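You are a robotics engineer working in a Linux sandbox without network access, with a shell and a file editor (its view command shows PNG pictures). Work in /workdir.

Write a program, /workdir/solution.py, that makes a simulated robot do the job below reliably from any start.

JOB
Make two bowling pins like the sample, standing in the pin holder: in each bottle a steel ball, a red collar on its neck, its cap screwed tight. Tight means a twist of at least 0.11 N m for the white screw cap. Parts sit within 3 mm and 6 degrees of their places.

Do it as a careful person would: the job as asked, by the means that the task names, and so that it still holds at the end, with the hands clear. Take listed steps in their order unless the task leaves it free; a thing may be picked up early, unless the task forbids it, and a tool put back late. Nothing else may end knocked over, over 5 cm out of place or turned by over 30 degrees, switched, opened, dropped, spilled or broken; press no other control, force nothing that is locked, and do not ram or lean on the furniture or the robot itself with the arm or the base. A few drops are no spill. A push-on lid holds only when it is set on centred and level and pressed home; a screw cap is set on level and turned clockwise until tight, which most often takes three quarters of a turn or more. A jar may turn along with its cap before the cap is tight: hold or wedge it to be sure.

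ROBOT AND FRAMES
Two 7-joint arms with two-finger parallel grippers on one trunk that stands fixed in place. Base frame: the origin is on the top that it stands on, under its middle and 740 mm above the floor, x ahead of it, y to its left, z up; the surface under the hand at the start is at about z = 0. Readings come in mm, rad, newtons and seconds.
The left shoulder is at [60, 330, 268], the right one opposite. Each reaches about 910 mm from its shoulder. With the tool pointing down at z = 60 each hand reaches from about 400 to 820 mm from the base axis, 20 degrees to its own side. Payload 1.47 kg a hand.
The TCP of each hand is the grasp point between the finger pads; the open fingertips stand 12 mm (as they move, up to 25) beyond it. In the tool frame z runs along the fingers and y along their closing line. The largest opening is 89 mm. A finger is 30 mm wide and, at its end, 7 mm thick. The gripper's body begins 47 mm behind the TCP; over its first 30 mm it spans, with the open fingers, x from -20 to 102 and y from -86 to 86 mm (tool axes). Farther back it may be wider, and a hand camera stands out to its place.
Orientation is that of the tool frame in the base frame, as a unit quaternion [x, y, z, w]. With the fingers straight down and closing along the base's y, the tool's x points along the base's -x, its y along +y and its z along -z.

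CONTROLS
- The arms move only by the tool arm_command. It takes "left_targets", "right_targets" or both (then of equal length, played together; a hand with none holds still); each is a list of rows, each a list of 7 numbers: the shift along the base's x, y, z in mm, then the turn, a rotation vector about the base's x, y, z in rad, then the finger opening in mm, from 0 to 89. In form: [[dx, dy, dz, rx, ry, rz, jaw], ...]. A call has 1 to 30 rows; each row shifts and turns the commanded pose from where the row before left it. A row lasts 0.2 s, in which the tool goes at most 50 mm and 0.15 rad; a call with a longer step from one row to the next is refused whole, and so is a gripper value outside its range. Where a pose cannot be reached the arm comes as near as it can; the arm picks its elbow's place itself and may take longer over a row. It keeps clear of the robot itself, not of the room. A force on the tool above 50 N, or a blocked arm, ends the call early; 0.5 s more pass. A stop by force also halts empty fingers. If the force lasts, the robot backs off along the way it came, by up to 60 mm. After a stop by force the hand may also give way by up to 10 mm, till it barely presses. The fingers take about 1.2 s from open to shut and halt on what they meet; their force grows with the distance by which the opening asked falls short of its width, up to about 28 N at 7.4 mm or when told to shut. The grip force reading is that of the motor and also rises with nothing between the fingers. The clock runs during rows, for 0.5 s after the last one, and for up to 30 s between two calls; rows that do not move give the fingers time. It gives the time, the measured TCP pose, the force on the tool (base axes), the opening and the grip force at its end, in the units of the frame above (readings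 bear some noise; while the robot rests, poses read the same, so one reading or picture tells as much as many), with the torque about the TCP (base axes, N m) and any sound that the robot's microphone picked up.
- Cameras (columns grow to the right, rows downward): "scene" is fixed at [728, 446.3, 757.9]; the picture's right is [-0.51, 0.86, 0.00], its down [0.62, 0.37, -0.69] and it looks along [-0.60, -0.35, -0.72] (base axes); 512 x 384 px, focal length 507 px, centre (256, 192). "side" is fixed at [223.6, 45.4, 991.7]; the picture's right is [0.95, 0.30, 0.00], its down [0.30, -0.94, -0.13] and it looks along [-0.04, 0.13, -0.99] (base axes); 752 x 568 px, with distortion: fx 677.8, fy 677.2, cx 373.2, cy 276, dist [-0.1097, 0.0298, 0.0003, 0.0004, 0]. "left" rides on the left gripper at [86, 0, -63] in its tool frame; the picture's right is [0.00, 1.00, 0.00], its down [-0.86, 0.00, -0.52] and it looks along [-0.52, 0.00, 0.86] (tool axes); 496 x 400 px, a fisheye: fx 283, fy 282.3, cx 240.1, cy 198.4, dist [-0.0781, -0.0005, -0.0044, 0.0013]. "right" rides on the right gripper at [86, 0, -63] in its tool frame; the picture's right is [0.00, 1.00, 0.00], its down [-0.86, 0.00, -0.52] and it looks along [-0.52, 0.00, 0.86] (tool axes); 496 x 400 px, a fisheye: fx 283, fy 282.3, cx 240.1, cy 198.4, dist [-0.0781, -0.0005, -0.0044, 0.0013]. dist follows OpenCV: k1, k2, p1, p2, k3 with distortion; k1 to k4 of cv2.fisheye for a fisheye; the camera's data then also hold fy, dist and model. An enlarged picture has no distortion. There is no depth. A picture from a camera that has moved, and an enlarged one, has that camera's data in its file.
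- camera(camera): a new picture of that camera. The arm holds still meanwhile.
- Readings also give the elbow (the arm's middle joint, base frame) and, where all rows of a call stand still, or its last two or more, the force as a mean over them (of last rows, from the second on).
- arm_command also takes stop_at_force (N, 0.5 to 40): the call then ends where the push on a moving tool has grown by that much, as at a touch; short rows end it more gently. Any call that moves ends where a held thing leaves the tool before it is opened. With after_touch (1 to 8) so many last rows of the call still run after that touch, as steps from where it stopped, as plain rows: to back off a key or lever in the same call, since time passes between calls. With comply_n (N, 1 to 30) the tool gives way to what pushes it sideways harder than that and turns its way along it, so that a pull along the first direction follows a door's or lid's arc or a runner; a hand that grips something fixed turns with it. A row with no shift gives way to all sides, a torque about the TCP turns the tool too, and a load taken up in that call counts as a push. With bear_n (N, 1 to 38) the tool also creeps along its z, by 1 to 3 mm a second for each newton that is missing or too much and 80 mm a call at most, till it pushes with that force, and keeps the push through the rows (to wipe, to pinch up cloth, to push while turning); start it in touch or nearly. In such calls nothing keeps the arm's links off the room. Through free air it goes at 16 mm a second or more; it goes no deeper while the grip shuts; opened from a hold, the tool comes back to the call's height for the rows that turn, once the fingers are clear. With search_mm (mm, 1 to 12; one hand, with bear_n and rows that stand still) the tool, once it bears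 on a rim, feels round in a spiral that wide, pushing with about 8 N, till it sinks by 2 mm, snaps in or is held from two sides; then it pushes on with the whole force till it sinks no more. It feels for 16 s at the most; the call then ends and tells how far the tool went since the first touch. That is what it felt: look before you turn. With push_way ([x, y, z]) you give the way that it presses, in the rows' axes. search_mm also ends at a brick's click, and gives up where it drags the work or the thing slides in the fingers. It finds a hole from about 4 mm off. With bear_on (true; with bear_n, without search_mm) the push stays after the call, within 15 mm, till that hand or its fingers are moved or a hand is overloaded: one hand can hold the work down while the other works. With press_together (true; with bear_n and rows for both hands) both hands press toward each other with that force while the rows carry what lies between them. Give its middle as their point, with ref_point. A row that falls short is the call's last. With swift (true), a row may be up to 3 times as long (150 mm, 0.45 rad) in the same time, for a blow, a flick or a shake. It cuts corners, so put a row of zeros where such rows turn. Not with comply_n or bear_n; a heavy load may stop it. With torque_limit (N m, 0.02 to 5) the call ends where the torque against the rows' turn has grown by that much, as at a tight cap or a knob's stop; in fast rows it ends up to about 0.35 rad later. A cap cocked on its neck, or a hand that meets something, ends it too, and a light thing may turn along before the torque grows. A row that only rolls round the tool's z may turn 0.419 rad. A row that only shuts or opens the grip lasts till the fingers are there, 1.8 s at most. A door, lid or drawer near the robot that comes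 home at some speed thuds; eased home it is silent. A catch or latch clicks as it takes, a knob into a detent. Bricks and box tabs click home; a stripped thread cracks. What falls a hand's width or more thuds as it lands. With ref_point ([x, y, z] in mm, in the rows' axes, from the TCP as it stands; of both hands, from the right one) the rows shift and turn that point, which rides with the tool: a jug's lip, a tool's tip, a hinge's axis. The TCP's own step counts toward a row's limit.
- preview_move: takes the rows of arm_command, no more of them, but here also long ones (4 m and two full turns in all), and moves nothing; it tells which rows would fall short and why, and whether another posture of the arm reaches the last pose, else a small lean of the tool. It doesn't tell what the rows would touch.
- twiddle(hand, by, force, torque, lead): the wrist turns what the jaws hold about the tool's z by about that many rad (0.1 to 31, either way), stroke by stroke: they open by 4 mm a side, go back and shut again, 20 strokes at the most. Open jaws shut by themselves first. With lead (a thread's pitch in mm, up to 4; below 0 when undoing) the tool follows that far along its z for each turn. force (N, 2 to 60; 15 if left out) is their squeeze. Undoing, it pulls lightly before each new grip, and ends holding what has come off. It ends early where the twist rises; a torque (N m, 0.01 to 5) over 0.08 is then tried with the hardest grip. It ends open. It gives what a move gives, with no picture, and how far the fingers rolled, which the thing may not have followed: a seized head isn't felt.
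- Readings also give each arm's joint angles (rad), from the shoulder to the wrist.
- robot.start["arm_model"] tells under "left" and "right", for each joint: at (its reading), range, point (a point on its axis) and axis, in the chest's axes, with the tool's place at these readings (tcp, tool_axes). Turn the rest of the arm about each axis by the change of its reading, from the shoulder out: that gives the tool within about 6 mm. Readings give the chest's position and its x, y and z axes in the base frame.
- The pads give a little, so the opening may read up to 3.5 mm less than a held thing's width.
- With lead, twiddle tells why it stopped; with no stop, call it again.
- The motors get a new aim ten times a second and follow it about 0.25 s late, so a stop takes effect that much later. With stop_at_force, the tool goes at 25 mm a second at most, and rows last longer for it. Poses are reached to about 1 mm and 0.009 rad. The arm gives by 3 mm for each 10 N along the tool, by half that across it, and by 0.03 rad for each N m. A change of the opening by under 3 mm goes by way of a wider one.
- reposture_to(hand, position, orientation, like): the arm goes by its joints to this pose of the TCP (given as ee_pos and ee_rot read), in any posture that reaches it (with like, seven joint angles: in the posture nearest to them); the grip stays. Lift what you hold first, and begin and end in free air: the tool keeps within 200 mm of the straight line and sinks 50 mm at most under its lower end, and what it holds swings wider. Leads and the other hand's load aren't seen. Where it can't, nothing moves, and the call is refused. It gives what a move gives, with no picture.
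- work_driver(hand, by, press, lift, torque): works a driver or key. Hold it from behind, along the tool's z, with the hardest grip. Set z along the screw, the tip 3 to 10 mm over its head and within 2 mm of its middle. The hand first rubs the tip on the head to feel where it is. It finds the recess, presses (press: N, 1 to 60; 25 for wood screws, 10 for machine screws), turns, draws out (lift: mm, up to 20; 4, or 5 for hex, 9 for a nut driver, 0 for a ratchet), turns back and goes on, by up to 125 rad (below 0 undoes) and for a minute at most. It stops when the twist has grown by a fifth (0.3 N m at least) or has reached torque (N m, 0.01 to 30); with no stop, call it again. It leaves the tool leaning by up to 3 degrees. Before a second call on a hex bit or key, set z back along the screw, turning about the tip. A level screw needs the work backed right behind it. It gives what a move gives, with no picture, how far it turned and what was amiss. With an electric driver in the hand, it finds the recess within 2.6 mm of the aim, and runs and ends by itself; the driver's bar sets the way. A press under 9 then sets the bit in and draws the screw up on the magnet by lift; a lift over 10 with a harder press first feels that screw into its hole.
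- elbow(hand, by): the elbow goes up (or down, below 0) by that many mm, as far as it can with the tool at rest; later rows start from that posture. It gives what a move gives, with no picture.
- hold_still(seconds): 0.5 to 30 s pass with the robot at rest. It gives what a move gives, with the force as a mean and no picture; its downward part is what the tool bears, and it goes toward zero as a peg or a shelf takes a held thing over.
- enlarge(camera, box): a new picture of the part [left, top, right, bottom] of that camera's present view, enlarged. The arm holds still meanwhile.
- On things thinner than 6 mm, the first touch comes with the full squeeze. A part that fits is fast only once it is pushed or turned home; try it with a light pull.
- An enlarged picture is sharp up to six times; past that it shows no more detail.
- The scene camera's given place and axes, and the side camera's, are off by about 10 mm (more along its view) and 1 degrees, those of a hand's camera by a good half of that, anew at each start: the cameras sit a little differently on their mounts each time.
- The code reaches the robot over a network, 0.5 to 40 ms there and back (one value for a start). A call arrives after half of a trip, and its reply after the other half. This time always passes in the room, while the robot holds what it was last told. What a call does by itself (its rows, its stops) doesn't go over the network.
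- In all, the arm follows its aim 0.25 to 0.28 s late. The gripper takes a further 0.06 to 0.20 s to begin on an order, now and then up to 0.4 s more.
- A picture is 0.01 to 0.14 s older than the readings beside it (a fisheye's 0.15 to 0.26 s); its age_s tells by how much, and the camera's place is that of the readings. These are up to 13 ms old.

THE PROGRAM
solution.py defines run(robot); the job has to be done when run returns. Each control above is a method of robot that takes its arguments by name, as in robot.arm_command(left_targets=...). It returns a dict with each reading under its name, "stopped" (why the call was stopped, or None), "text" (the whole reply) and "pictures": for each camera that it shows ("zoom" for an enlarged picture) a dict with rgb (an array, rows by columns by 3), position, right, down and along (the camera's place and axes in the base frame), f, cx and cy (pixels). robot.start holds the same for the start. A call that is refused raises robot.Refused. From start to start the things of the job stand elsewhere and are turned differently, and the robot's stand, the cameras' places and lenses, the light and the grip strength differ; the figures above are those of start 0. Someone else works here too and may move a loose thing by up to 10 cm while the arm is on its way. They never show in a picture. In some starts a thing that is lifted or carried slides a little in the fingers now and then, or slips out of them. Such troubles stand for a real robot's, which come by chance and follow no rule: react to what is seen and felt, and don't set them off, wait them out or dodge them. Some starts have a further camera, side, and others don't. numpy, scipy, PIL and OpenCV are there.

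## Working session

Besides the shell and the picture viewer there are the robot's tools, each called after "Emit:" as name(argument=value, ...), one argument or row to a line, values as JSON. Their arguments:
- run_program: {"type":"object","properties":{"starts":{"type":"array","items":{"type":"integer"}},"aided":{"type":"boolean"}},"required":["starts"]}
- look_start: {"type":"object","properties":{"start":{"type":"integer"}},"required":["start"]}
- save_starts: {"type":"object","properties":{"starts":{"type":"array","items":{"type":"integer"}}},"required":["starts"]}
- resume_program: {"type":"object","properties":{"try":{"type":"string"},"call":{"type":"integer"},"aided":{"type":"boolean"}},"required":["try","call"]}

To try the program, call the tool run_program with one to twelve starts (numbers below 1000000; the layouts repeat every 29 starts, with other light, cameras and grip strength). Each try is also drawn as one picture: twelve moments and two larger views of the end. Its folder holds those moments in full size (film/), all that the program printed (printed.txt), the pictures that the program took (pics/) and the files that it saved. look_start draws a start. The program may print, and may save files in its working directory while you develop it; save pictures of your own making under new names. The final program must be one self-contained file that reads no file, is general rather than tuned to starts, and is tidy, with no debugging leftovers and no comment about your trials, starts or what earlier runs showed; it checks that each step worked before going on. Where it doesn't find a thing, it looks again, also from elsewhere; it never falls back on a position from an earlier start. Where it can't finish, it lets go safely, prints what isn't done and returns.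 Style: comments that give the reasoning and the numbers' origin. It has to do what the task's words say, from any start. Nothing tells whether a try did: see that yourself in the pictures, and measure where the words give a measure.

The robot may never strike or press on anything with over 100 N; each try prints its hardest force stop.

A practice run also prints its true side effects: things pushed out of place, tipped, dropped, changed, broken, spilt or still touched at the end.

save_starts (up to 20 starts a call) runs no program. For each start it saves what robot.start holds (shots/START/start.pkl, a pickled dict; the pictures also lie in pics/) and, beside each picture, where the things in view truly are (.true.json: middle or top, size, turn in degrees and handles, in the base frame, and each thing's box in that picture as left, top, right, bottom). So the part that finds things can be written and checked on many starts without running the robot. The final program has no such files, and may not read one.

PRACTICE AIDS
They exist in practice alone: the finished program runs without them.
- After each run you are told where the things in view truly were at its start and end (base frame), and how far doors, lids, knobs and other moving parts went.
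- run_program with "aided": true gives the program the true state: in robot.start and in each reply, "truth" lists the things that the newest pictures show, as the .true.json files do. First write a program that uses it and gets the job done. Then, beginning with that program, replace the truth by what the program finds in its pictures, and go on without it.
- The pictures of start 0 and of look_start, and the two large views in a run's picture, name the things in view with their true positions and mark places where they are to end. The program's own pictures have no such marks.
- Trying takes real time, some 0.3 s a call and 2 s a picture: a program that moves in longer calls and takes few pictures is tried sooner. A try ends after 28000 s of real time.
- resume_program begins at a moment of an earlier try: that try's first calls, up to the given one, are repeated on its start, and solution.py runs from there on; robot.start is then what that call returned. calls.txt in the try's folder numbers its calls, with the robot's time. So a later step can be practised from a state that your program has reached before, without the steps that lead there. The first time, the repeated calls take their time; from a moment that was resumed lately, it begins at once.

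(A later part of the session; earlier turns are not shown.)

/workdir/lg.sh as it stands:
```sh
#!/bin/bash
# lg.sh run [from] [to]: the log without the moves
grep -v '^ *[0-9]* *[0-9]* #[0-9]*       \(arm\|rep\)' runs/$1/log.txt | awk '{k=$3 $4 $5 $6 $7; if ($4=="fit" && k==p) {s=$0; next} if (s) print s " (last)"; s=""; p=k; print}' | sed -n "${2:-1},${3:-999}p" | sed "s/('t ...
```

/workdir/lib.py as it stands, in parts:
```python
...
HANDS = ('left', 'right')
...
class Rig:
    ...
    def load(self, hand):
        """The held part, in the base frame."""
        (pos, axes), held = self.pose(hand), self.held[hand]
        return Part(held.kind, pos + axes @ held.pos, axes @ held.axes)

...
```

Emit:
run_program(
  starts=[122,128,144,131,150,151,152,153,154,155,156,157],
  aided=true,
)

```text
start 122: the program ran to its end; ended at 555 s after 343 calls; force stops 0; side effects: none; picture: runs/046_start122/film.png
truly, at the start (base frame, mm): empty white bottle middle [252.0, -44.0, 62.0], turned 141.0 degrees; steel ball middle [296.0, 133.0, 14.0], turned 142.0 degrees; red collar middle [374.0, 256.0, 8.0], turned -143.0 degrees; empty white bottle middle [335.0, 38.0, 62.0], turned 155.0 degrees; steel ball middle [114.0, 13.0, 8.0], turned -159.0 degrees; red collar middle [87.0, 60.0, 5.0], turned 5.0 degrees; white screw cap middle [409.0, 155.0, 10.0], turned -32.0 degrees; white screw cap middle [303.0, 364.0, 15.0], turned -130.0 degrees; pin work board middle [260.0, 110.0, 73.0], turned 90.0 degrees; pin holder middle [220.0, 110.0, 15.0], turned 90.0 degrees; green long-sleeved shirt middle [269.0, -301.0, 26.0]; red t-shirt middle [298.0, 530.0, 22.0]
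truly, at the end (base frame, mm): empty white bottle middle [219.0, 69.0, 68.0], turned -94.0 degrees; steel ball middle [220.0, 156.0, 24.0], turned 157.0 degrees; red collar middle [220.0, 157.0, 101.0], turned 152.0 degrees; empty white bottle middle [220.0, 156.0, 68.0], turned -174.0 degrees; steel ball middle [219.0, 69.0, 24.0], turned -151.0 degrees; red collar middle [218.0, 69.0, 101.0], turned 4.0 degrees; white screw cap middle [219.0, 69.0, 118.0], turned 157.0 degrees; white screw cap middle [220.0, 156.0, 118.0], turned -176.0 degrees; red t-shirt middle [298.0, 530.0, 22.0]; green long-sleeved shirt middle [269.0, -301.0, 26.0]
Both pins are made.

start 128: the program ran to its end; ended at 585 s after 347 calls; force stops 0; side effects: none; picture: runs/046_start128/film.png
truly, at the start (base frame, mm): empty white bottle middle [117.0, 111.0, 56.0], turned -165.0 degrees; steel ball middle [225.0, 475.0, 14.0], turned 85.0 degrees; red collar middle [31.0, 464.0, 5.0], turned -146.0 degrees; empty white bottle middle [84.0, 216.0, 56.0], turned -154.0 degrees; steel ball middle [258.0, 584.0, 8.0], turned 2.0 degrees; red collar middle [113.0, 407.0, 5.0], turned -95.0 degrees; white screw cap middle [379.0, 388.0, 10.0], turned 10.0 degrees; white screw cap middle [326.0, 239.0, 16.0], turned 13.0 degrees; folded t-shirt middle [39.0, 700.0, 31.0], turned 91.0 degrees; folded t-shirt middle [40.0, 708.0, 10.0], turned 89.0 degrees; green long-sleeved shirt middle [269.0, -101.0, 26.0]; red t-shirt middle [298.0, 730.0, 22.0]; pin work board middle [260.0, 310.0, 73.0], turned 90.0 degrees; pin holder middle [220.0, 310.0, 15.0], turned 90.0 degrees
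truly, at the end (base frame, mm): empty white bottle middle [221.0, 271.0, 68.0], turned -167.0 degrees; steel ball middle [221.0, 271.0, 24.0], turned 62.0 degrees; red collar middle [218.0, 357.0, 101.0], turned 168.0 degrees; empty white bottle middle [219.0, 357.0, 68.0], turned -135.0 degrees; steel ball middle [219.0, 357.0, 24.0], turned -12.0 degrees; red collar middle [221.0, 271.0, 101.0], turned -116.0 degrees; white screw cap middle [219.0, 357.0, 118.0], turned 99.0 degrees; white screw cap middle [221.0, 271.0, 118.0], turned -72.0 degrees; red t-shirt middle [298.0, 730.0, 22.0]; green long-sleeved shirt middle [269.0, -101.0, 26.0]
Both pins are made.

start 144: the program ran to its end; ended at 906 s after 512 calls; force stops 0; side effects: none; picture: runs/046_start144/film.png
truly, at the start (base frame, mm): empty white bottle middle [380.0, 169.0, 56.0], turned -90.0 degrees; steel ball middle [388.0, 404.0, 8.0], turned -44.0 degrees; red collar middle [358.0, 485.0, 11.0], turned 124.0 degrees; empty white bottle middle [250.0, 103.0, 62.0], turned 64.0 degrees; steel ball middle [113.0, 192.0, 8.0], turned -90.0 degrees; red collar middle [314.0, 332.0, 11.0], turned 34.0 degrees; white screw cap middle [397.0, 580.0, 10.0], turned -77.0 degrees; white screw cap middle [74.0, 452.0, 10.0], turned 146.0 degrees; green long-sleeved shirt middle [269.0, -101.0, 26.0]; red t-shirt middle [298.0, 730.0, 22.0]; pin work board middle [260.0, 310.0, 73.0], turned 90.0 degrees; pin holder middle [220.0, 310.0, 15.0], turned 90.0 degrees
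truly, at the end (base frame, mm): empty white bottle middle [220.0, 354.0, 68.0], turned 179.0 degrees; steel ball middle [220.0, 354.0, 24.0], turned -53.0 degrees; red collar middle [220.0, 354.0, 101.0], turned -149.0 degrees; empty white bottle middle [219.0, 267.0, 68.0], turned 63.0 degrees; steel ball middle [219.0, 267.0, 24.0], turned -153.0 degrees; red collar middle [220.0, 267.0, 101.0], turned 35.0 degrees; white screw cap middle [220.0, 354.0, 118.0], turned 46.0 degrees; white screw cap middle [219.0, 267.0, 118.0], turned -176.0 degrees; red t-shirt middle [298.0, 730.0, 22.0]; green long-sleeved shirt middle [269.0, -101.0, 26.0]
Setback: the left hand cannot bring the collar to its place
Setback: the left hand cannot bring the collar to its place
Setback: the left hand cannot bring the collar to its place
Setback: the left hand cannot bring the cap to its place
Both pins are made.

start 131: the program ran to its end; ended at 533 s after 326 calls; force stops 0; side effects: none; picture: runs/046_start131/film.png
truly, at the start (base frame, mm): empty white bottle middle [106.0, 67.0, 56.0], turned 92.0 degrees; steel ball middle [389.0, 32.0, 8.0], turned 152.0 degrees; red collar middle [30.0, 232.0, 5.0], turned 56.0 degrees; empty white bottle middle [103.0, 137.0, 56.0], turned -86.0 degrees; steel ball middle [299.0, 120.0, 14.0], turned -171.0 degrees; red collar middle [234.0, 285.0, 11.0], turned 110.0 degrees; white screw cap middle [350.0, 119.0, 16.0], turned -129.0 degrees; white screw cap middle [320.0, -84.0, 16.0], turned -123.0 degrees; red t-shirt middle [298.0, 530.0, 22.0]; pin work board middle [260.0, 110.0, 73.0], turned 90.0 degrees; pin holder middle [220.0, 110.0, 15.0], turned 90.0 degrees; folded t-shirt middle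 [39.0, 500.0, 31.0], turned 91.0 degrees; folded t-shirt middle [40.0, 508.0, 10.0], turned 89.0 degrees
truly, at the end (base frame, mm): empty white bottle middle [221.0, 68.0, 68.0], turned 117.0 degrees; steel ball middle [221.0, 68.0, 24.0], turned 174.0 degrees; red collar middle [221.0, 67.0, 101.0], turned -3.0 degrees; empty white bottle middle [221.0, 153.0, 68.0], turned -93.0 degrees; steel ball middle [221.0, 153.0, 24.0], turned 129.0 degrees; red collar middle [220.0, 153.0, 101.0], turned 111.0 degrees; white screw cap middle [221.0, 153.0, 118.0], turned 90.0 degrees; white screw cap middle [221.0, 68.0, 118.0], turned 115.0 degrees; red t-shirt middle [298.0, 530.0, 22.0]; green long-sleeved shirt middle [269.0, -301.0, 26.0]
Both pins are made.

start 150: the program ran to its end; ended at 541 s after 332 calls; force stops 0; side effects: none; picture: runs/046_start150/film.png
truly, at the start (base frame, mm): empty white bottle middle [115.0, -15.0, 56.0], turned 172.0 degrees; steel ball middle [426.0, 150.0, 8.0], turned 86.0 degrees; red collar middle [387.0, 196.0, 11.0], turned -71.0 degrees; empty white bottle middle [281.0, 38.0, 62.0], turned 103.0 degrees; steel ball middle [238.0, 388.0, 14.0], turned 85.0 degrees; red collar middle [143.0, 205.0, 5.0], turned 58.0 degrees; white screw cap middle [408.0, -45.0, 16.0], turned -158.0 degrees; white screw cap middle [452.0, 200.0, 10.0], turned 84.0 degrees; pin work board middle [310.0, 160.0, 73.0], turned 90.0 degrees; pin holder middle [270.0, 160.0, 15.0], turned 90.0 degrees; red t-shirt middle [348.0, 580.0, 22.0]; green long-sleeved shirt middle [319.0, -251.0, 26.0]; folded t-shirt middle [89.0, 550.0, 31.0], turned 91.0 degrees; folded t-shirt middle [89.0, 558.0, 10.0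], turned 89.0 degrees
truly, at the end (base frame, mm): empty white bottle middle [270.0, 116.0, 68.0], turned -157.0 degrees; steel ball middle [270.0, 116.0, 24.0], turned -176.0 degrees; red collar middle [269.0, 116.0, 101.0], turned -60.0 degrees; empty white bottle middle [269.0, 202.0, 68.0], turned 98.0 degrees; steel ball middle [269.0, 202.0, 24.0], turned 53.0 degrees; red collar middle [268.0, 201.0, 101.0], turned 72.0 degrees; white screw cap middle [270.0, 116.0, 118.0], turned 67.0 degrees; white screw cap middle [269.0, 202.0, 118.0], turned -58.0 degrees; red t-shirt middle [348.0, 580.0, 22.0]; green long-sleeved shirt middle [319.0, -251.0, 26.0]; folded t-shirt middle [89.0, 550.0, 31.0], turned 91.0 degrees; folded t-shirt middle [89.0, 558.0, 10.0], turned 89.0 degrees
Both pins are made.

start 151: the program ran to its end; ended at 611 s after 376 calls; force stops 0; side effects: none; picture: runs/046_start151/film.png
truly, at the start (base frame, mm): empty white bottle middle [252.0, -44.0, 62.0], turned 141.0 degrees; steel ball middle [296.0, 133.0, 14.0], turned 142.0 degrees; red collar middle [374.0, 256.0, 8.0], turned -143.0 degrees; empty white bottle middle [335.0, 38.0, 62.0], turned 155.0 degrees; steel ball middle [114.0, 13.0, 8.0], turned -159.0 degrees; red collar middle [87.0, 60.0, 5.0], turned 4.0 degrees; white screw cap middle [409.0, 155.0, 10.0], turned -32.0 degrees; white screw cap middle [303.0, 364.0, 15.0], turned -130.0 degrees; red t-shirt middle [298.0, 530.0, 22.0]; pin work board middle [260.0, 110.0, 73.0], turned 90.0 degrees; pin holder middle [220.0, 110.0, 15.0], turned 90.0 degrees; green long-sleeved shirt middle [269.0, -301.0, 26.0]
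truly, at the end (base frame, mm): empty white bottle middle [221.0, 68.0, 68.0], turned 135.0 degrees; steel ball middle [223.0, 155.0, 24.0], turned 90.0 degrees; red collar middle [223.0, 155.0, 101.0], turned -96.0 degrees; empty white bottle middle [223.0, 155.0, 68.0], turned 143.0 degrees; steel ball middle [221.0, 68.0, 24.0], turned -106.0 degrees; red collar middle [221.0, 69.0, 101.0], turned -64.0 degrees; white screw cap middle [221.0, 68.0, 118.0], turned 155.0 degrees; white screw cap middle [223.0, 155.0, 118.0], turned 180.0 degrees; red t-shirt middle [298.0, 530.0, 22.0]; green long-sleeved shirt middle [269.0, -301.0, 26.0]
Setback: the right hand did not get hold of the collar
Both pins are made.

start 152: the program ran to its end; ended at 540 s after 325 calls; force stops 0; side effects: none; picture: runs/046_start152/film.png
truly, at the start (base frame, mm): empty white bottle middle [105.0, 144.0, 56.0], turned 3.0 degrees; steel ball middle [192.0, 359.0, 8.0], turned 107.0 degrees; red collar middle [336.0, 398.0, 11.0], turned 154.0 degrees; empty white bottle middle [345.0, -36.0, 62.0], turned 102.0 degrees; steel ball middle [184.0, 210.0, 8.0], turned -168.0 degrees; red collar middle [403.0, 260.0, 11.0], turned -58.0 degrees; white screw cap middle [394.0, 387.0, 16.0], turned 4.0 degrees; white screw cap middle [448.0, -10.0, 10.0], turned -2.0 degrees; red t-shirt middle [348.0, 580.0, 22.0]; pin work board middle [310.0, 160.0, 73.0], turned 90.0 degrees; pin holder middle [270.0, 160.0, 15.0], turned 90.0 degrees; folded t-shirt middle [89.0, 550.0, 31.0], turned 91.0 degrees; green long-sleeved shirt middle [319.0, -251.0, 26.0]; folded t-shirt middle [89.0, 558.0, 10.0], turned 89.0 degrees
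truly, at the end (base frame, mm): empty white bottle middle [269.0, 202.0, 68.0], turned -30.0 degrees; steel ball middle [269.0, 202.0, 24.0], turned 157.0 degrees; red collar middle [269.0, 201.0, 101.0], turned 147.0 degrees; empty white bottle middle [270.0, 116.0, 68.0], turned 151.0 degrees; steel ball middle [270.0, 116.0, 24.0], turned 178.0 degrees; red collar middle [269.0, 116.0, 101.0], turned -61.0 degrees; white screw cap middle [269.0, 202.0, 118.0], turned -161.0 degrees; white screw cap middle [270.0, 116.0, 118.0], turned -175.0 degrees; red t-shirt middle [348.0, 580.0, 22.0]; green long-sleeved shirt middle [319.0, -251.0, 26.0]; folded t-shirt middle [89.0, 550.0, 31.0], turned 91.0 degrees; folded t-shirt middle [89.0, 558.0, 10.0], turned 89.0 degrees
Both pins are made.

start 153: the program ran to its end; ended at 519 s after 336 calls; force stops 0; side effects: big pin1 is still touched; picture: runs/046_start153/film.png
truly, at the start (base frame, mm): empty white bottle middle [471.0, 98.0, 19.0], turned 97.0 degrees; steel ball middle [147.0, 167.0, 8.0], turned -159.0 degrees; red collar middle [447.0, 133.0, 5.0], turned 109.0 degrees; empty white bottle middle [324.0, -22.0, 62.0], turned -174.0 degrees; steel ball middle [296.0, 378.0, 14.0], turned 177.0 degrees; red collar middle [400.0, 262.0, 11.0], turned 152.0 degrees; white screw cap middle [289.0, 429.0, 10.0], turned 113.0 degrees; white screw cap middle [132.0, 191.0, 10.0], turned -112.0 degrees; pin work board middle [310.0, 160.0, 73.0], turned 90.0 degrees; red t-shirt middle [348.0, 580.0, 22.0]; pin holder middle [270.0, 160.0, 15.0], turned 90.0 degrees; green long-sleeved shirt middle [319.0, -251.0, 26.0]; folded t-shirt middle [89.0, 550.0, 31.0], turned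 91.0 degrees; folded t-shirt middle [89.0, 558.0, 10.0], turned 89.0 degrees
truly, at the end (base frame, mm): empty white bottle middle [444.0, 618.0, 210.0], turned -151.0 degrees; steel ball middle [271.0, 117.0, 24.0], turned -19.0 degrees; red collar middle [447.0, 133.0, 5.0], turned 109.0 degrees; empty white bottle middle [271.0, 117.0, 68.0], turned -140.0 degrees; steel ball middle [452.0, 611.0, 166.0], turned 2.0 degrees; red collar middle [400.0, 262.0, 11.0], turned 152.0 degrees; white screw cap middle [289.0, 429.0, 10.0], turned 113.0 degrees; white screw cap middle [128.0, 191.0, 10.0], turned -115.0 degrees; red t-shirt middle [348.0, 580.0, 22.0]; green long-sleeved shirt middle [319.0, -251.0, 26.0]; folded t-shirt middle [89.0, 550.0, 31.0], turned 91.0 degrees; folded t-shirt middle [89.0, 558.0, 10.0], turned 89.0 degrees
Setback: the bottle would not go into its place
Setback: the bottle is no longer where it was seen
Setback: no free way for the left arm
Setback: no bottle was found
Setback: no bottle was found
Setback: no free way for the left arm
Not done for one pin: put the collar in, put the cap in, tighten the cap
Not done for one pin: put the bottle in, put the ball in, put the collar in, put the cap in, tighten the cap

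start 154: the program ran to its end; ended at 519 s after 315 calls; force stops 0; side effects: none; picture: runs/046_start154/film.png
truly, at the start (base frame, mm): empty white bottle middle [417.0, 217.0, 56.0], turned 63.0 degrees; steel ball middle [126.0, 29.0, 8.0], turned -29.0 degrees; red collar middle [363.0, 137.0, 10.0], turned -146.0 degrees; empty white bottle middle [101.0, 173.0, 56.0], turned 66.0 degrees; steel ball middle [273.0, -39.0, 14.0], turned -163.0 degrees; red collar middle [355.0, 367.0, 11.0], turned 130.0 degrees; white screw cap middle [355.0, -49.0, 16.0], turned -5.0 degrees; white screw cap middle [283.0, 43.0, 16.0], turned 148.0 degrees; green long-sleeved shirt middle [269.0, -251.0, 26.0]; red t-shirt middle [298.0, 580.0, 22.0]; pin work board middle [260.0, 160.0, 73.0], turned 90.0 degrees; pin holder middle [220.0, 160.0, 15.0], turned 90.0 degrees
truly, at the end (base frame, mm): empty white bottle middle [219.0, 206.0, 68.0], turned 89.0 degrees; steel ball middle [219.0, 206.0, 24.0], turned -47.0 degrees; red collar middle [218.0, 120.0, 101.0], turned -126.0 degrees; empty white bottle middle [219.0, 120.0, 68.0], turned 73.0 degrees; steel ball middle [219.0, 120.0, 24.0], turned -163.0 degrees; red collar middle [218.0, 206.0, 101.0], turned 54.0 degrees; white screw cap middle [219.0, 120.0, 118.0], turned -177.0 degrees; white screw cap middle [219.0, 206.0, 118.0], turned 3.0 degrees; red t-shirt middle [298.0, 580.0, 22.0]; green long-sleeved shirt middle [269.0, -251.0, 26.0]
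Both pins are made.

start 155: the program ran to its end; ended at 541 s after 333 calls; force stops 0; side effects: none; picture: runs/046_start155/film.png
truly, at the start (base frame, mm): empty white bottle middle [363.0, 123.0, 62.0], turned -108.0 degrees; steel ball middle [287.0, 403.0, 14.0], turned -167.0 degrees; red collar middle [466.0, 296.0, 5.0], turned -169.0 degrees; empty white bottle middle [431.0, 53.0, 56.0], turned 81.0 degrees; steel ball middle [349.0, 284.0, 26.0], turned -65.0 degrees; red collar middle [139.0, 135.0, 5.0], turned -175.0 degrees; white screw cap middle [229.0, 371.0, 16.0], turned 18.0 degrees; white screw cap middle [414.0, 192.0, 15.0], turned 70.0 degrees; red t-shirt middle [348.0, 580.0, 22.0]; pin work board middle [310.0, 160.0, 73.0], turned 90.0 degrees; pin holder middle [270.0, 160.0, 15.0], turned 90.0 degrees; folded t-shirt middle [89.0, 550.0, 31.0], turned 91.0 degrees; green long-sleeved shirt middle [319.0, -251.0, 26.0]; folded t-shirt middle [89.0, 558.0, 10.0], turned 89.0 degrees
truly, at the end (base frame, mm): empty white bottle middle [271.0, 204.0, 68.0], turned -74.0 degrees; steel ball middle [271.0, 204.0, 24.0], turned 142.0 degrees; red collar middle [272.0, 203.0, 101.0], turned 173.0 degrees; empty white bottle middle [272.0, 119.0, 68.0], turned 62.0 degrees; steel ball middle [272.0, 119.0, 24.0], turned -152.0 degrees; red collar middle [272.0, 119.0, 101.0], turned -166.0 degrees; white screw cap middle [271.0, 204.0, 118.0], turned -152.0 degrees; white screw cap middle [272.0, 119.0, 118.0], turned -18.0 degrees; red t-shirt middle [348.0, 580.0, 22.0]; green long-sleeved shirt middle [319.0, -251.0, 26.0]; folded t-shirt middle [89.0, 550.0, 31.0], turned 91.0 degrees; folded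 t-shirt middle [89.0, 558.0, 10.0], turned 89.0 degrees
Both pins are made.

start 156: the program ran to its end; ended at 594 s after 344 calls; force stops 0; side effects: none; picture: runs/046_start156/film.png
truly, at the start (base frame, mm): empty white bottle middle [297.0, 453.0, 62.0], turned -17.0 degrees; steel ball middle [152.0, 372.0, 8.0], turned 150.0 degrees; red collar middle [343.0, 231.0, 11.0], turned 118.0 degrees; empty white bottle middle [407.0, 147.0, 56.0], turned -24.0 degrees; steel ball middle [112.0, 215.0, 8.0], turned -26.0 degrees; red collar middle [386.0, 412.0, 5.0], turned 20.0 degrees; white screw cap middle [372.0, 56.0, 13.0], turned -56.0 degrees; white screw cap middle [420.0, 319.0, 10.0], turned -43.0 degrees; red t-shirt middle [298.0, 680.0, 22.0]; pin holder middle [220.0, 260.0, 15.0], turned 90.0 degrees; pin work board middle [260.0, 260.0, 73.0], turned 90.0 degrees; green long-sleeved shirt middle [269.0, -151.0, 26.0]; folded t-shirt middle [39.0, 650.0, 31.0], turned 91.0 degrees; folded t-shirt middle [39.0, 658.0, 10.0], turned 89.0 degrees
truly, at the end (base frame, mm): empty white bottle middle [219.0, 304.0, 68.0], turned -79.0 degrees; steel ball middle [219.0, 304.0, 24.0], turned -161.0 degrees; red collar middle [221.0, 218.0, 101.0], turned 133.0 degrees; empty white bottle middle [221.0, 218.0, 68.0], turned 22.0 degrees; steel ball middle [221.0, 218.0, 24.0], turned -2.0 degrees; red collar middle [219.0, 303.0, 101.0], turned -101.0 degrees; white screw cap middle [221.0, 218.0, 118.0], turned -177.0 degrees; white screw cap middle [219.0, 304.0, 118.0], turned 98.0 degrees; red t-shirt middle [298.0, 680.0, 22.0]; green long-sleeved shirt middle [269.0, -151.0, 26.0]
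Both pins are made.

start 157: the program ran to its end; ended at 577 s after 342 calls; force stops 0; side effects: none; picture: runs/046_start157/film.png
truly, at the start (base frame, mm): empty white bottle middle [117.0, 112.0, 56.0], turned -165.0 degrees; steel ball middle [225.0, 475.0, 14.0], turned 85.0 degrees; red collar middle [31.0, 464.0, 5.0], turned -146.0 degrees; empty white bottle middle [84.0, 216.0, 56.0], turned -154.0 degrees; steel ball middle [258.0, 584.0, 8.0], turned 2.0 degrees; red collar middle [113.0, 407.0, 5.0], turned -95.0 degrees; white screw cap middle [379.0, 388.0, 10.0], turned 10.0 degrees; white screw cap middle [326.0, 239.0, 16.0], turned 13.0 degrees; folded t-shirt middle [39.0, 700.0, 31.0], turned 91.0 degrees; folded t-shirt middle [39.0, 708.0, 10.0], turned 89.0 degrees; green long-sleeved shirt middle [269.0, -101.0, 26.0]; red t-shirt middle [298.0, 730.0, 22.0]; pin work board middle [260.0, 310.0, 73.0], turned 90.0 degrees; pin holder middle [220.0, 310.0, 15.0], turned 90.0 degrees
truly, at the end (base frame, mm): empty white bottle middle [219.0, 267.0, 68.0], turned -167.0 degrees; steel ball middle [219.0, 267.0, 24.0], turned 63.0 degrees; red collar middle [221.0, 352.0, 101.0], turned 50.0 degrees; empty white bottle middle [221.0, 352.0, 68.0], turned -137.0 degrees; steel ball middle [221.0, 352.0, 24.0], turned -68.0 degrees; red collar middle [219.0, 267.0, 101.0], turned -118.0 degrees; white screw cap middle [221.0, 352.0, 118.0], turned 153.0 degrees; white screw cap middle [219.0, 267.0, 118.0], turned -146.0 degrees; red t-shirt middle [298.0, 730.0, 22.0]; green long-sleeved shirt middle [269.0, -101.0, 26.0]
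Both pins are made.
```

```bash
cd /workdir; W=190 ./lg.sh 046_start153 | sed -n 1,75p
```

```text
 0 0 #0 survey 0
 97 33 #23 found [('bot', [323.0, -22.0, 62.0], 0), ('bot', [470.0, 98.0, 20.0], 90), ('cap', [289.0, 428.0, 10.0], 0), ('cap', [131.0, 191.0, 10.0], 0), ('col', [400.0, 261.0, 11.0], 0), ('
 97 33 #23 advance pin-1:0
 100 33 #23 take right lean 0 open 60 cost 0.0 ('bottle', [323.0, -22.0, 62.0])
 121 55 #27 fit measure<take v11 bottle 1.00/189 [322.8 -23. 62. ] moved [-0.4 -1.1 0. ] tilt 0.0 ([324.0, -22.0, 62.0], 0)
 132 65 #33 fit_in right pin-1:0
 141 67 #35 fit aim<fit_in v12 bottle 0.83/406 [268.7 114.7 112.4] moved [-0.7 -1.8 0.7] tilt 0.9 ([270.0, 116.0, 113.0], 0)
 141 67 #35 fit locate<aim v12 holder 0.99/168 [269. 158.9 1. ] moved [-0.4 -1. 1. ] tilt 0.0 ([270.0, 160.0, 15.0], 0)
 167 81 #44 is_home pin-1:0 bottle right
 171 81 #45 fit inspect<is_home v13 bottle 1.00/364 [269. 116. 67.3] moved [-0. 0.1 -0.7] tilt 0.4 ([270.0, 118.0, 68.0], 0)
 171 81 #45 advance pin1:0
 171 81 #45 take left lean -75 open 60 cost 1.2 ('bottle', [470.0, 98.0, 20.0])
 186 90 #49 fit measure<take v14 bottle 1.00/209 [472.5 97. 20. ] moved [ 2.9 -0.6 0. ] tilt 90.0 ([471.0, 98.0, 19.0], 90)
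 202 101 #56 fit_in left pin1:0
 204 101 #57 REFUSED reposture_to it found no way there; nothing moved [-0.6 0.6 0.9 2. 0.1 2. -2.6] from [0.4 0.4 0. 1.8 0.1 1.1 0.5]
 219 107 #61 fit aim<fit_in v15 bottle 0.42/403 [266.5 202.8 106.9] moved [-2.3 -0. -4.5] tilt 1.9 ([269.0, 203.0, 110.0], 0)
 220 107 #61 fit aim<fit_in v15 bottle 0.55/398 [267.9 203.9 110.9] moved [-4.6 1.1 -9.8] tilt 0.4 ([269.0, 203.0, 110.0], 0) (last)
 220 107 #61 fit locate<aim v15 holder 1.00/41 [270. 160.1 2.4] moved [0.9 1.1 2.4] tilt 0.0 ([270.0, 160.0, 15.0], 0)
 252 122 #71 fit aim<fit_in v16 bottle 0.51/404 [267.7 203.7 109.8] moved [-0.1 -0.4 -0.6] tilt 0.4 ([268.0, 203.0, 109.0], 1)
 254 122 #71 fit aim<fit_in v16 bottle 0.51/404 [267.8 203.7 109.8] moved [-3.7 -0.4 -9.9] tilt 0.4 ([268.0, 203.0, 109.0], 1) (last)
 254 122 #71 fit locate<aim v16 holder 1.00/36 [269.9 159.7 2.2] moved [-0.1 -0.4 2.2] tilt 0.0 ([270.0, 160.0, 15.0], 0)
 293 141 #84 fit aim<fit_in v17 bottle 0.56/399 [267.4 203.7 109.8] moved [-2. 0.2 -0.3] tilt 0.1 ([268.0, 203.0, 109.0], 1)
 294 141 #84 fit aim<fit_in v17 bottle 0.40/409 [270.6 203.7 110.6] moved [-2.4 0.2 -8.9] tilt 3.0 ([268.0, 203.0, 109.0], 1) (last)
 294 141 #84 fit locate<aim v17 holder 0.98/44 [269.4 159.6 2. ] moved [-0.5 -0.1 2. ] tilt 0.0 ([270.0, 160.0, 15.0], 0)
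 323 155 #93 fit aim<fit_in v18 bottle 0.53/406 [266.7 203.6 110.5] moved [ 1.6 -0.2 0.5] tilt 0.2 ([268.0, 203.0, 109.0], 0)
 325 155 #93 fit aim<fit_in v18 bottle 0.52/406 [266.8 203.6 110.5] moved [-2. -0.1 -8.7] tilt 0.2 ([268.0, 203.0, 109.0], 0) (last)
 325 155 #93 fit locate<aim v18 holder 0.98/45 [269.8 159.2 2.1] moved [ 0.4 -0.4 2.1] tilt 0.0 ([270.0, 160.0, 15.0], 0)
 353 171 #103 fit aim<fit_in v19 bottle 0.46/410 [268.2 203.3 110.8] moved [1.9 0. 0.8] tilt 0.5 ([269.0, 203.0, 109.0], 0)
 354 171 #103 fit aim<fit_in v19 bottle 0.47/410 [268.1 203.3 110.8] moved [-1.7 0.1 -8.5] tilt 0.5 ([269.0, 203.0, 109.0], 0) (last)
 354 171 #103 fit locate<aim v19 holder 0.96/47 [270.8 159.3 2.4] moved [1. 0. 2.4] tilt 0.0 ([271.0, 160.0, 15.0], 0)
 378 185 #112 SETBACK in fit_in the bottle would not go into its place
 378 185 #112 SETBACK in advance the bottle would not go into its place
 378 185 #112 clear_away
 383 188 #113 set_aside left
 408 205 #121 survey 1
 484 239 #142 found [('bot', [372.0, 128.0, 62.0], 0), ('cap', [288.0, 428.0, 10.0], 0), ('cap', [131.0, 191.0, 10.0], 0), ('col', [446.0, 132.0, 5.0], 0), ('col', [399.0, 261.0, 11.0], 0), 
 484 239 #142 advance pin1:0
 485 239 #142 take left lean 0 open 60 cost 0.0 ('bottle', [372.0, 128.0, 62.0])
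 500 252 #145 fit measure<take v30 bottle 1.00/200 [374.5 127.8 62. ] moved [2.1 0.1 0. ] tilt 0.0 ([373.0, 128.0, 62.0], 0)
 514 263 #152 fit_in left pin1:0
 521 265 #154 fit aim<fit_in v31 bottle 0.83/421 [274. 200. 111.5] moved [ 1.5 -1.1 -0.3] tilt 0.5 ([272.0, 201.0, 112.0], 0)
 522 265 #154 fit locate<aim v31 holder 0.92/105 [273.2 158.1 0.6] moved [ 2. -0.9 0.6] tilt 0.0 ([272.0, 159.0, 15.0], 0)
 544 278 #163 is_home pin1:0 bottle left
 547 278 #164 fit inspect<is_home v32 bottle 1.00/365 [274. 199.8 67.4] moved [-0.1 -1.2 -0.6] tilt 0.2 ([273.0, 201.0, 68.0], 0)
 547 278 #164 advance pin-1:1
 549 278 #164 take right lean 0 open 36 cost 0.5 ('ball', [146.0, 167.0, 8.0])
 564 290 #169 fit measure<take v33 ball 0.59/32 [145.6 167.2 8. ] moved [-0.4 -0.1 0. ] tilt 0.0 ([147.0, 167.0, 8.0], 106)
 568 290 #170 fit take<g v34 ball 0.99/78 [144.4 166.6 8. ] moved [-1.2 -0.6 0. ] tilt 0.0 ([147.0, 167.0, 8.0], 106)
 580 300 #177 fit_in right pin-1:1
 588 303 #180 fit aim<fit_in v35 ball 0.87/55 [268.3 115.2 164.7] moved [-1.8 -1.3 0.4] tilt 0.2 ([270.0, 116.0, 164.0], 116)
 588 303 #180 fit locate<aim v35 bottle 1.00/364 [269.2 116.5 67.7] moved [-1.2 0.5 -0.3] tilt 0.0 ([271.0, 117.0, 68.0], 0)
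 611 318 #191 is_home pin-1:1 ball right
 616 320 #193 fit locate<holds_ball v36 bottle 0.89/242 [269. 116.4 66. ] moved [-0.2 -0.1 -2. ] tilt 0.0 ([271.0, 117.0, 68.0], 0)
 616 320 #193 advance pin1:1
 619 320 #193 take left lean -15 open 36 cost 0.3 ('ball', [296.0, 377.0, 14.0])
 633 331 #197 fit measure<take v37 ball 0.87/30 [295.3 376.7 14. ] moved [-0.4 -0.6 0. ] tilt 0.0 ([296.0, 378.0, 14.0], 0)
 635 331 #198 fit take<g v38 ball 0.97/73 [295.2 377. 14. ] moved [-0.1 0.3 0. ] tilt 0.0 ([296.0, 378.0, 14.0], 0)
 648 342 #206 fit_in left pin1:1
 655 344 #208 fit aim<fit_in v39 ball 0.87/46 [278.6 203.4 166.3] moved [-1.7 -0.6 1.9] tilt 0.1 ([281.0, 204.0, 164.0], 3)
 655 344 #208 fit locate<aim v39 bottle 0.99/332 [272.3 201.1 67.8] moved [-1.8 0.1 -0.2] tilt 0.0 ([273.0, 201.0, 68.0], 0)
 673 356 #216 is_home pin1:1 ball left
 679 357 #218 fit locate<holds_ball v40 bottle 0.16/242 [273.4 200.2 53.9] moved [ 1.2 -0.9 -14.1] tilt 0.0 ([316.0, 226.0, 92.0], 11)
 681 357 #218 fit locate<holds_ball v40 bottle 0.06/199 [276.9 193.8 97.1] moved [-3.4 -1.4 29.1] tilt 0.0 ([316.0, 226.0, 92.0], 11) (last)
 681 357 #218 SETBACK in is_home the bottle is no longer where it was seen
 681 357 #218 SETBACK in advance the bottle is no longer where it was seen
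 681 357 #218 clear_away
 685 357 #219 REFUSED reposture_to it found no way there; nothing moved [-2.7 0.1 2. 1.9 0. 1.2 -2.5] from [ 0.3 -0.3 -0.1 2.5 0.2 1.3 -2.5]
 691 363 #221 REFUSED reposture_to it found no way there; nothing moved [-2.7 0.1 2. 1.9 0. 1.2 -2.5] from [-1.1 -0.1 0.9 2.2 0.1 1.3 -2.5]
 694 365 #223 REFUSED reposture_to it found no way there; nothing moved [-2.7 0.1 2. 1.9 0. 1.2 -2.5] from [-1.1 -0.2 0.8 1.8 0.1 1.7 -2.5]
 699 368 #225 survey -1
 748 390 #238 REFUSED reposture_to it found no way there; nothing moved [-0.4 -0.6 0.1 2.4 -0.1 1.5 -0.8] from [-2.5 0.1 1.8 1.9 -0. 1.3 -2.5]
 749 390 #239 REFUSED reposture_to it found no way there; nothing moved [-1.5 -0.3 1. 2.1 -0.1 1.4 -1.6] from [-2.5 0.1 1.8 1.9 -0. 1.3 -2.5]
 750 390 #240 REFUSED reposture_to it found no way there; nothing moved [-0.7 -0.5 0. 2.1 0. 1.6 -0.8] from [-2.5 0.1 1.8 1.9 -0. 1.3 -2.5]
 750 390 #241 REFUSED reposture_to it found no way there; nothing moved [-1.6 -0.2 0.9 2. -0. 1.4 -1.6] from [-2.5 0.1 1.8 1.9 -0. 1.3 -2.5]
 751 390 #242 REFUSED reposture_to it found no way there; nothing moved [-1.1 -0.5 0. 2.1 0. 1.6 -0.8] from [-2.5 0.1 1.8 1.9 -0. 1.3 -2.5]
```

```bash
cd /workdir; for r in "#6[1-9] \|#70 " "#2\(0[89]\|1[0-7]\) "; do grep "$r" runs/046_start153/log.txt | grep -v " fit " | sed "s/  */ /g" | cut -c1-150; done; python3 vz.py 4 046_start153:15,16,39,40
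```

```text
 224 110 #62 arm l 2 [285.3, 202.4, 109.7] F [-0.1, -0.5, 0.0] Tz -0.03 0.02 w 39.8 q7 -2.559 
 226 111 #63 arm l 4 {'stop_at_force': 6.0} [284.2, 201.5, 98.0] F [0.1, 0.3, 0.7] Tz 0.02 0.02 w 39.8 q7 -2.559 
 228 112 #64 arm l 2 [283.8, 202.5, 95.9] F [-0.3, 0.7, 0.6] Tz 0.0 -0.03 w 39.8 q7 -2.56 
 230 113 #65 arm l 2 [285.0, 201.8, 94.7] F [0.4, -0.1, -0.9] Tz 0.01 -0.01 w 39.8 q7 -2.559 
 234 115 #66 arm l 8 {'bear_n': 4.0} [285.0, 201.7, 87.4] F [0.08, 0.0, -0.41] Tz -0.01 0.0 w 39.8 q7 -2.56 
 239 117 #67 arm l 8 {'bear_n': 4.0} [285.2, 202.2, 86.3] F [0.06, 1.12, 2.98] Tz -0.03 0.01 w 39.8 q7 -2.559 
 243 119 #68 arm l 8 {'bear_n': 4.0} [285.1, 202.2, 86.2] F [-0.3, 2.46, 3.94] Tz -0.05 0.02 w 39.8 q7 -2.559 
 247 121 #69 arm l 9 {'stop_at_force': 15} [284.9, 201.4, 120.0] F [-0.6, 0.4, 0.7] Tz 0.03 -0.02 w 39.8 q7 -2.553 
 249 122 #70 arm l 2 [282.2, 203.0, 120.1] F [0.1, 0.7, 0.1] Tz 0.0 -0.01 w 39.8 q7 -2.562 
 657 346 #209 arm l 2 [270.1, 198.7, 172.6] F [0.0, -0.9, 0.4] Tz -0.01 0.0 w 15.9 q7 -2.327 
 659 347 #210 arm l 4 {'stop_at_force': 6.0} [269.6, 199.8, 161.2] F [0.3, 0.1, -0.1] Tz 0.03 0.02 w 15.9 q7 -2.335 
 660 348 #211 arm l 2 [269.6, 199.9, 159.3] F [0.2, 0.7, 0.4] Tz 0.06 -0.02 w 15.9 q7 -2.337 
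 661 349 #212 arm l 2 [269.8, 200.1, 158.1] F [0.2, 0.2, 0.9] Tz 0.02 0.02 w 15.9 q7 -2.337 
 665 351 #213 arm l 8 {'bear_n': 4.0} [270.7, 199.7, 151.9] F [-0.21, 0.12, 1.86] Tz 0.0 -0.03 w 15.9 q7 -2.342 
 669 353 #214 arm l 9 {'bear_n': 4.0} [270.7, 199.8, 150.1] F [-0.21, 0.1, 3.08] Tz 0.0 0.03 w 22.5 q7 -2.344 ['heard: thud']
 672 355 #215 arm l 5 [277.4, 205.0, 187.4] F [0.5, -0.3, -0.9] Tz 0.03 0.02 w 22.5 q7 -2.334 
 673 356 #216 arm l 3 [284.0, 207.4, 232.7] F [-1.1, -0.5, 0.1] Tz 0.0 0.0 w 22.5 q7 -2.313 
 673 356 #216 is_home pin1:1 ball left
 675 357 #217 rep l 0 [320.5, 228.6, 173.3] F [-0.8, 0.0, 0.0] Tz 0.03 -0.01 w 22.5 q7 -2.536 
[(496, 496, 3), (496, 496, 3), (496, 496, 3), (496, 496, 3)]
```

View /workdir/v/m.png

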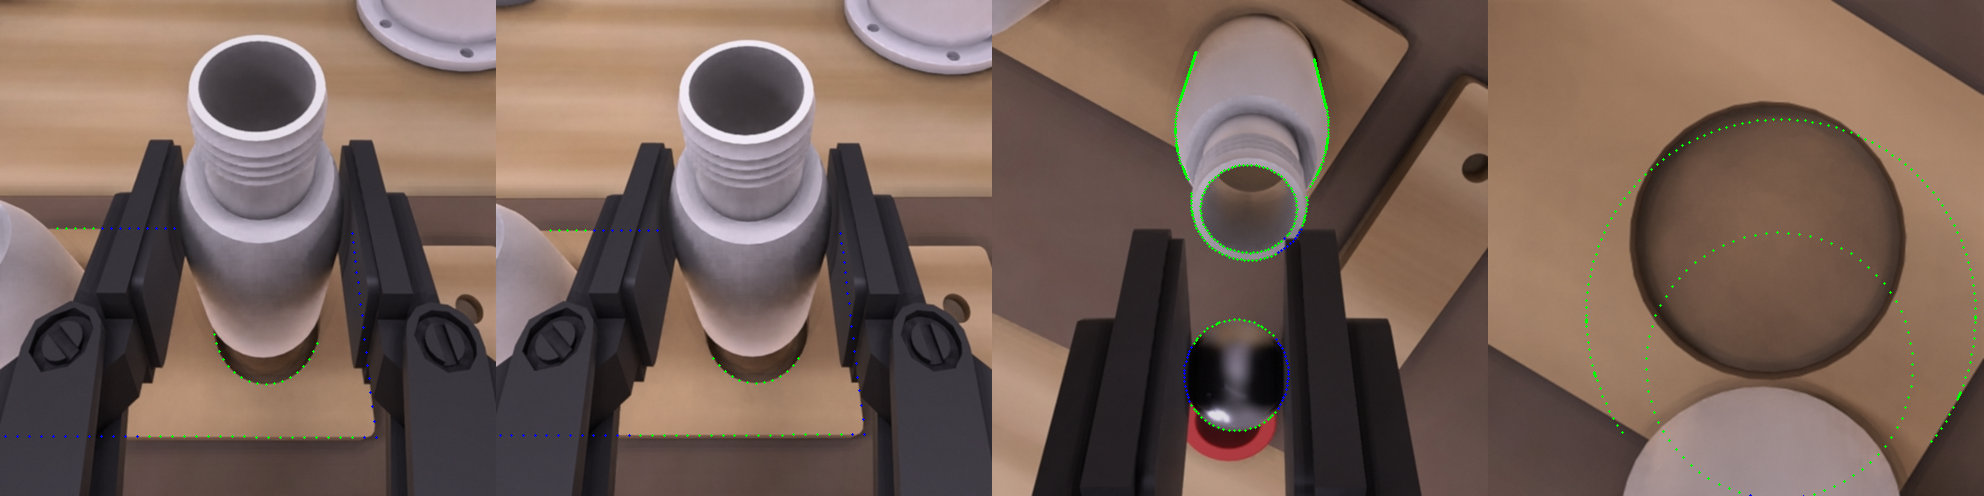

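```bash
cd /workdir; python3 - <<'E'
import glob,re,pickle,numpy as np,collections
from lib import *
rows=[];tries=collections.defaultdict(list)
for r in sorted(glob.glob('runs/04[0-9]_*')+glob.glob('runs/039_*')):
    try: Q=pickle.load(open(r+'/readings.pkl','rb'))
    except Exception: continue
    for a,q in zip(Q,Q[1:]):
        k=q['args']
        for h in HANDS:
            if len(k.get(h+'_targets',[]))==9 and 'bear_n' in k:
                A=Rotation.from_quat(q[h+'_ee_rot']).as_matrix(); z=q[h+'_ee_pos'][2]
                rows.append((round(np.degrees(np.arcsin(-A[2,0]))),round(q[h+'_gripper_width']-k[h+'_targets'][-1][6],1),round(z+25*A[2,2]-15*abs(A[2,0]),1),round(q[h+'_ee_pos'][2]-a[h+'_ee_pos'][2],1),a[h+'_gripper_width'],r[5:]))
    kind=None;n=set()
    for l in open(r+'/log.txt'):
        if ' fit_in ' in l and 'SETBACK' not in l:
            if kind: tries[kind].append((len(n),r[5:]))
            kind=l.strip()[-1];n=set()
        m=re.search(r'aim<fit_in (v\d+)',l)
        if m: n.add(m[1])
    if kind: tries[kind].append((len(n),r[5:]))
R=np.array([x[:5] for x in rows],float)
for lean in sorted(set(np.round(R[:,0]/15))):
    m=R[np.round(R[:,0]/15)==lean]; print(lean*15,len(m),'dw',m[:,1].min(),m[:,1].max(),'corner',m[:,2].min(),np.median(m[:,2]),m[:,2].max(),'dz',m[:,3].min(),np.median(m[:,3]))
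print([x for x in rows if abs(x[1])>0.6])
for k in tries: print(k,len(tries[k]),[t for t in tries[k] if t[0]>1])
E
```

```text
-45.0 3 dw -0.6 0.1 corner 123.3 123.5 123.9 dz -2.1 -0.7
-30.0 6 dw -0.6 0.2 corner 123.7 123.75 124.0 dz -0.1 -0.1
-15.0 19 dw -0.8 3.0 corner 115.6 123.8 124.1 dz -7.8 -0.1
0.0 29 dw -0.8 0.6 corner 123.9 124.1 124.4 dz -0.2 0.0
15.0 11 dw -0.6 0.4 corner 123.4 123.8 124.0 dz -0.4 -0.1
30.0 1 dw 0.2 0.2 corner 123.3 123.3 123.3 dz 0.0 0.0
[(0, -0.8, np.float64(124.0), 0.0, 16.1, '039_start55'), (0, -0.8, np.float64(124.2), 0.1, 16.0, '040_start108'), (0, -0.7, np.float64(124.0), 0.1, 15.9, '040_start95'), (-15, -0.7, np.float64(124.1), 0.1, 16.0, '046_start144'), (-15, -0.8, np.float64(123.3), -0.2, 16.2, '046_start150'), (0, -0.7, np.float64(124.3), 0.0, 16.0, '046_start153'), (-15, 3.0, np.float64(122.1), -1.8, 15.9, '046_start153')]
0 75 [(3, '040_start90'), (2, '046_start122'), (2, '046_start128'), (5, '046_start153'), (2, '046_start155')]
1 71 [(5, '041_start122'), (5, '041_start128')]
2 73 []
3 66 []
```

```bash
cd /workdir; python3 - <<'E'
import glob,re,pickle,numpy as np
from lib import *
for r in sorted(glob.glob('runs/04[0-9]_*')+glob.glob('runs/039_*')):
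    try: Q=pickle.load(open(r+'/readings.pkl','rb'))
    except Exception: continue
    for a,q in zip(Q,Q[1:]):
        k=q['args']
        for h in HANDS:
            if len(k.get(h+'_targets',[]))==9 and 'bear_n' in k and q[h+'_ee_pos'][2]-a[h+'_ee_pos'][2]<-1.5: print(r,q['n'],a[h+'_ee_pos'],q[h+'_ee_pos'],q[h+'_gripper_width'],q[h+'_force'])
E
for s in 046_start122 046_start128 046_start155 040_start90; do echo $s; awk '/ fit_in .*:0$/{f=1} /is_home/{f=0} f' runs/$s/log.txt | grep -v " rep " | awk '{k=$3 $4 $5 $6 $7; if ($4=="fit" && k==p) {s=$0; next} if (s) print s; s=""; p=k; print}' | grep -B7 -A1 "stop_at_force': 15" | sed "s/('true', /(/; s/  */ /g; s/ Tz.*//" | cut -c1-150 | head -9; done
```

```text
runs/040_start87 111 [271.0, 202.1, 151.6] [270.6, 202.5, 150.0] 19.7 [0.9, 0.2, 2.7]
runs/040_start92 89 [271.4, 117.0, 151.5] [271.1, 117.8, 143.7] 19.5 [0.7, -0.3, -0.6]
runs/040_start98 113 [225.3, 311.6, 153.9] [225.7, 311.9, 151.8] 19.9 [0.0, -0.6, 3.9]
runs/046_start153 214 [270.7, 199.7, 151.9] [270.7, 199.8, 150.1] 22.5 [-0.4, -0.5, 3.1]
046_start122
 221 104 #61 fit aim<fit_in v15 bottle 0.51/306 [216.3 149.9 117.6] moved [ 2.3 1. -0. ] tilt 2.4 ([220.0, 153.0, 112.0], 0)
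 222 104 #61 fit locate<aim v15 holder 0.99/97 [220.7 110.3 0.3] moved [-0.3 -0.3 0.3] tilt 0.0 ([220.0, 110.0, 15.0], 0)
 225 107 #62 arm r 2 [222.1, 155.0, 118.1] F [0.7, -0.4, 0.5]
 228 108 #63 arm r 4 {'stop_at_force': 6.0} [222.5, 153.4, 106.3] F [-0.6, 0.1, -0.6]
 230 109 #64 arm r 2 [222.6, 153.4, 104.0] F [-0.2, -0.3, 0.6]
 234 111 #65 arm r 8 {'bear_n': 4.0} [222.4, 153.9, 94.0] F [-0.4, -0.61, 1.42]
 239 113 #66 arm r 8 {'bear_n': 4.0} [222.2, 153.4, 93.5] F [-1.53, -0.42, 3.5]
 242 116 #67 arm r 10 {'stop_at_force': 15} [222.6, 153.7, 129.1] F [0.8, -0.3, 0.0]
 245 117 #68 arm r 2 [221.0, 152.7, 129.2] F [0.1, -0.2, 0.6]
046_start128
 218 102 #61 fit aim<fit_in v15 bottle 0.81/292 [221. 354. 114.9] moved [ 2.7 -4.2 0.5] tilt 3.9 ([221.0, 353.0, 113.0], 0)
 218 102 #61 fit locate<aim v15 holder 0.96/68 [221. 310. 1.5] moved [ 1. -0.3 1.5] tilt 0.0 ([220.0, 310.0, 15.0], 0)
 222 105 #62 arm r 3 [220.9, 350.5, 115.2] F [-0.5, 1.0, -1.0]
 225 106 #63 arm r 4 {'stop_at_force': 6.0} [222.2, 349.5, 103.7] F [-0.2, -0.9, -0.1]
 228 107 #64 arm r 2 [222.5, 349.6, 101.1] F [-0.3, 0.4, 0.1]
 233 109 #65 arm r 8 {'bear_n': 4.0} [222.3, 349.7, 92.5] F [-0.03, -1.29, 2.09]
 238 111 #66 arm r 8 {'bear_n': 4.0} [222.3, 349.7, 92.4] F [-0.36, -2.03, 4.13]
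 242 114 #67 arm r 10 {'stop_at_force': 15} [223.0, 349.4, 128.4] F [0.0, 0.0, 0.5]
 244 115 #68 arm r 2 [221.9, 350.7, 131.1] F [0.0, -0.1, -0.2]
046_start155
 141 64 #36 fit aim<fit_in v12 bottle 0.80/426 [269.4 117.3 112.2] moved [ 0.3 -0.1 -0.3] tilt 0.6 ([269.0, 117.0, 113.0], 0)
 141 64 #36 fit locate<aim v12 holder 0.99/165 [270.2 160.1 0. ] moved [ 1. -0.2 0. ] tilt 0.0 ([270.0, 160.0, 15.0], 0)
 143 66 #37 arm l 2 [269.4, 117.8, 118.3] F [0.0, -0.4, 0.1]
 146 67 #38 arm l 4 {'stop_at_force': 6.0} [269.6, 117.0, 106.5] F [-0.7, -0.8, 0.5]
 149 68 #39 arm l 2 [269.4, 117.0, 104.2] F [0.8, 0.2, 0.8]
 154 70 #40 arm l 8 {'bear_n': 4.0} [269.9, 116.5, 93.2] F [-0.21, 0.27, 1.05]
 158 72 #41 arm l 8 {'bear_n': 4.0} [269.9, 116.6, 92.9] F [-1.13, 1.38, 3.76]
 163 75 #42 arm l 10 {'stop_at_force': 15} [269.3, 116.0, 128.8] F [-0.4, 0.6, -0.1]
 164 76 #43 arm l 2 [268.8, 117.6, 130.8] F [0.4, 0.0, 0.2]
040_start90
 160 70 #35 fit locate<aim v12 holder 0.99/166 [220.8 110.8 -0.2] moved [ 1.7 1. -0.2] tilt 0.0 ([220.0, 110.0, 15.0], 0)
 164 73 #36 arm l 3 [219.7, 66.7, 107.4] F [0.1, -0.5, -1.0]
 165 74 #37 arm l 2 [219.7, 65.8, 105.0] F [0.7, -0.4, -0.5]
 168 75 #38 arm l 2 [218.5, 66.8, 105.1] F [-0.1, -0.6, -0.3]
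 170 76 #39 arm l 2 [218.5, 65.8, 104.9] F [-0.3, -0.3, -0.7]
 174 78 #40 arm l 8 {'bear_n': 4.0} [219.1, 65.9, 94.4] F [-0.32, 0.6, 1.56]
 178 80 #41 arm l 8 {'bear_n': 4.0} [219.3, 66.2, 94.0] F [-0.73, 1.73, 3.83]
 182 82 #42 arm l 10 {'stop_at_force': 15} [219.2, 65.9, 130.4] F [0.3, 0.4, -0.5]
 184 84 #43 arm l 2 [217.3, 65.6, 131.3] F [0.3, -0.3, 0.0]
```

```bash
cd /workdir; W=120 ./lg.sh 046_start144 | grep "take \|fit_in \|set_aside\|REFUSED" | grep -v " fit " | sed -n 9,40p; python3 - <<'E'
import pickle
Q=pickle.load(open('/workdir/runs/046_start144/readings.pkl','rb'))
q=[q for q in Q if 'bear_n' in q['args']][0]; print([k for k in q if 'force' in k]); print([l for l in q['text'].split('\n') if 'force' in l])
E
```

```text
 371 188 #120 take right lean -15 open 57 cost 0.3 ('collar', [313.0, 333.0, 11.0])
 402 209 #131 fit_in right pin-1:2
 441 229 #148 take left lean 0 open 57 cost 0.0 ('collar', [356.0, 486.0, 11.0])
 466 249 #160 fit_in left pin1:2
 466 249 #160 SETBACK in fit_in the left hand cannot bring the collar to its place
 471 252 #161 set_aside left
 575 305 #190 take left lean 0 open 57 cost 0.0 ('collar', [321.0, 133.0, 11.0])
 601 327 #200 fit_in left pin1:2
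 601 327 #200 SETBACK in fit_in the left hand cannot bring the collar to its place
 605 331 #201 set_aside left
 699 383 #233 take left lean 0 open 57 cost 0.0 ('collar', [319.0, 132.0, 11.0])
 726 406 #243 fit_in left pin1:2
 726 406 #243 SETBACK in fit_in the left hand cannot bring the collar to its place
 730 409 #244 set_aside left
 826 458 #274 take left lean 15 open 57 cost 0.7 ('collar', [320.0, 132.0, 11.0])
 856 484 #286 fit_in left pin1:2
 905 505 #302 take left lean 30 open 51 cost 1.6 ('cap', [72.0, 453.0, 10.0])
 930 523 #313 fit_in left pin-1:3
 974 541 #327 take left lean 0 open 51 cost 0.0 ('cap', [396.0, 581.0, 10.0])
 994 556 #337 fit_in left pin1:3
 994 556 #337 SETBACK in fit_in the left hand cannot bring the cap to its place
 999 559 #338 set_aside left
1099 613 #367 take left lean 15 open 51 cost 0.7 ('cap', [321.0, 131.0, 16.0])
1128 641 #377 fit_in left pin1:3
['left_force', 'left_mean force', 'left_gripper_force', 'right_force', 'right_mean force', 'right_gripper_force']
['left_force: [-0.2, -0.9, -0.2]', 'left_mean force: [-0.05, -0.1, -0.01]', 'left_gripper_force: 0.1', 'right_force: [-1.1, -0.3, 0.4]', 'right_mean force: [-0.03, 0.28, -0.18]', 'right_gripper_force: 28.3']
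```

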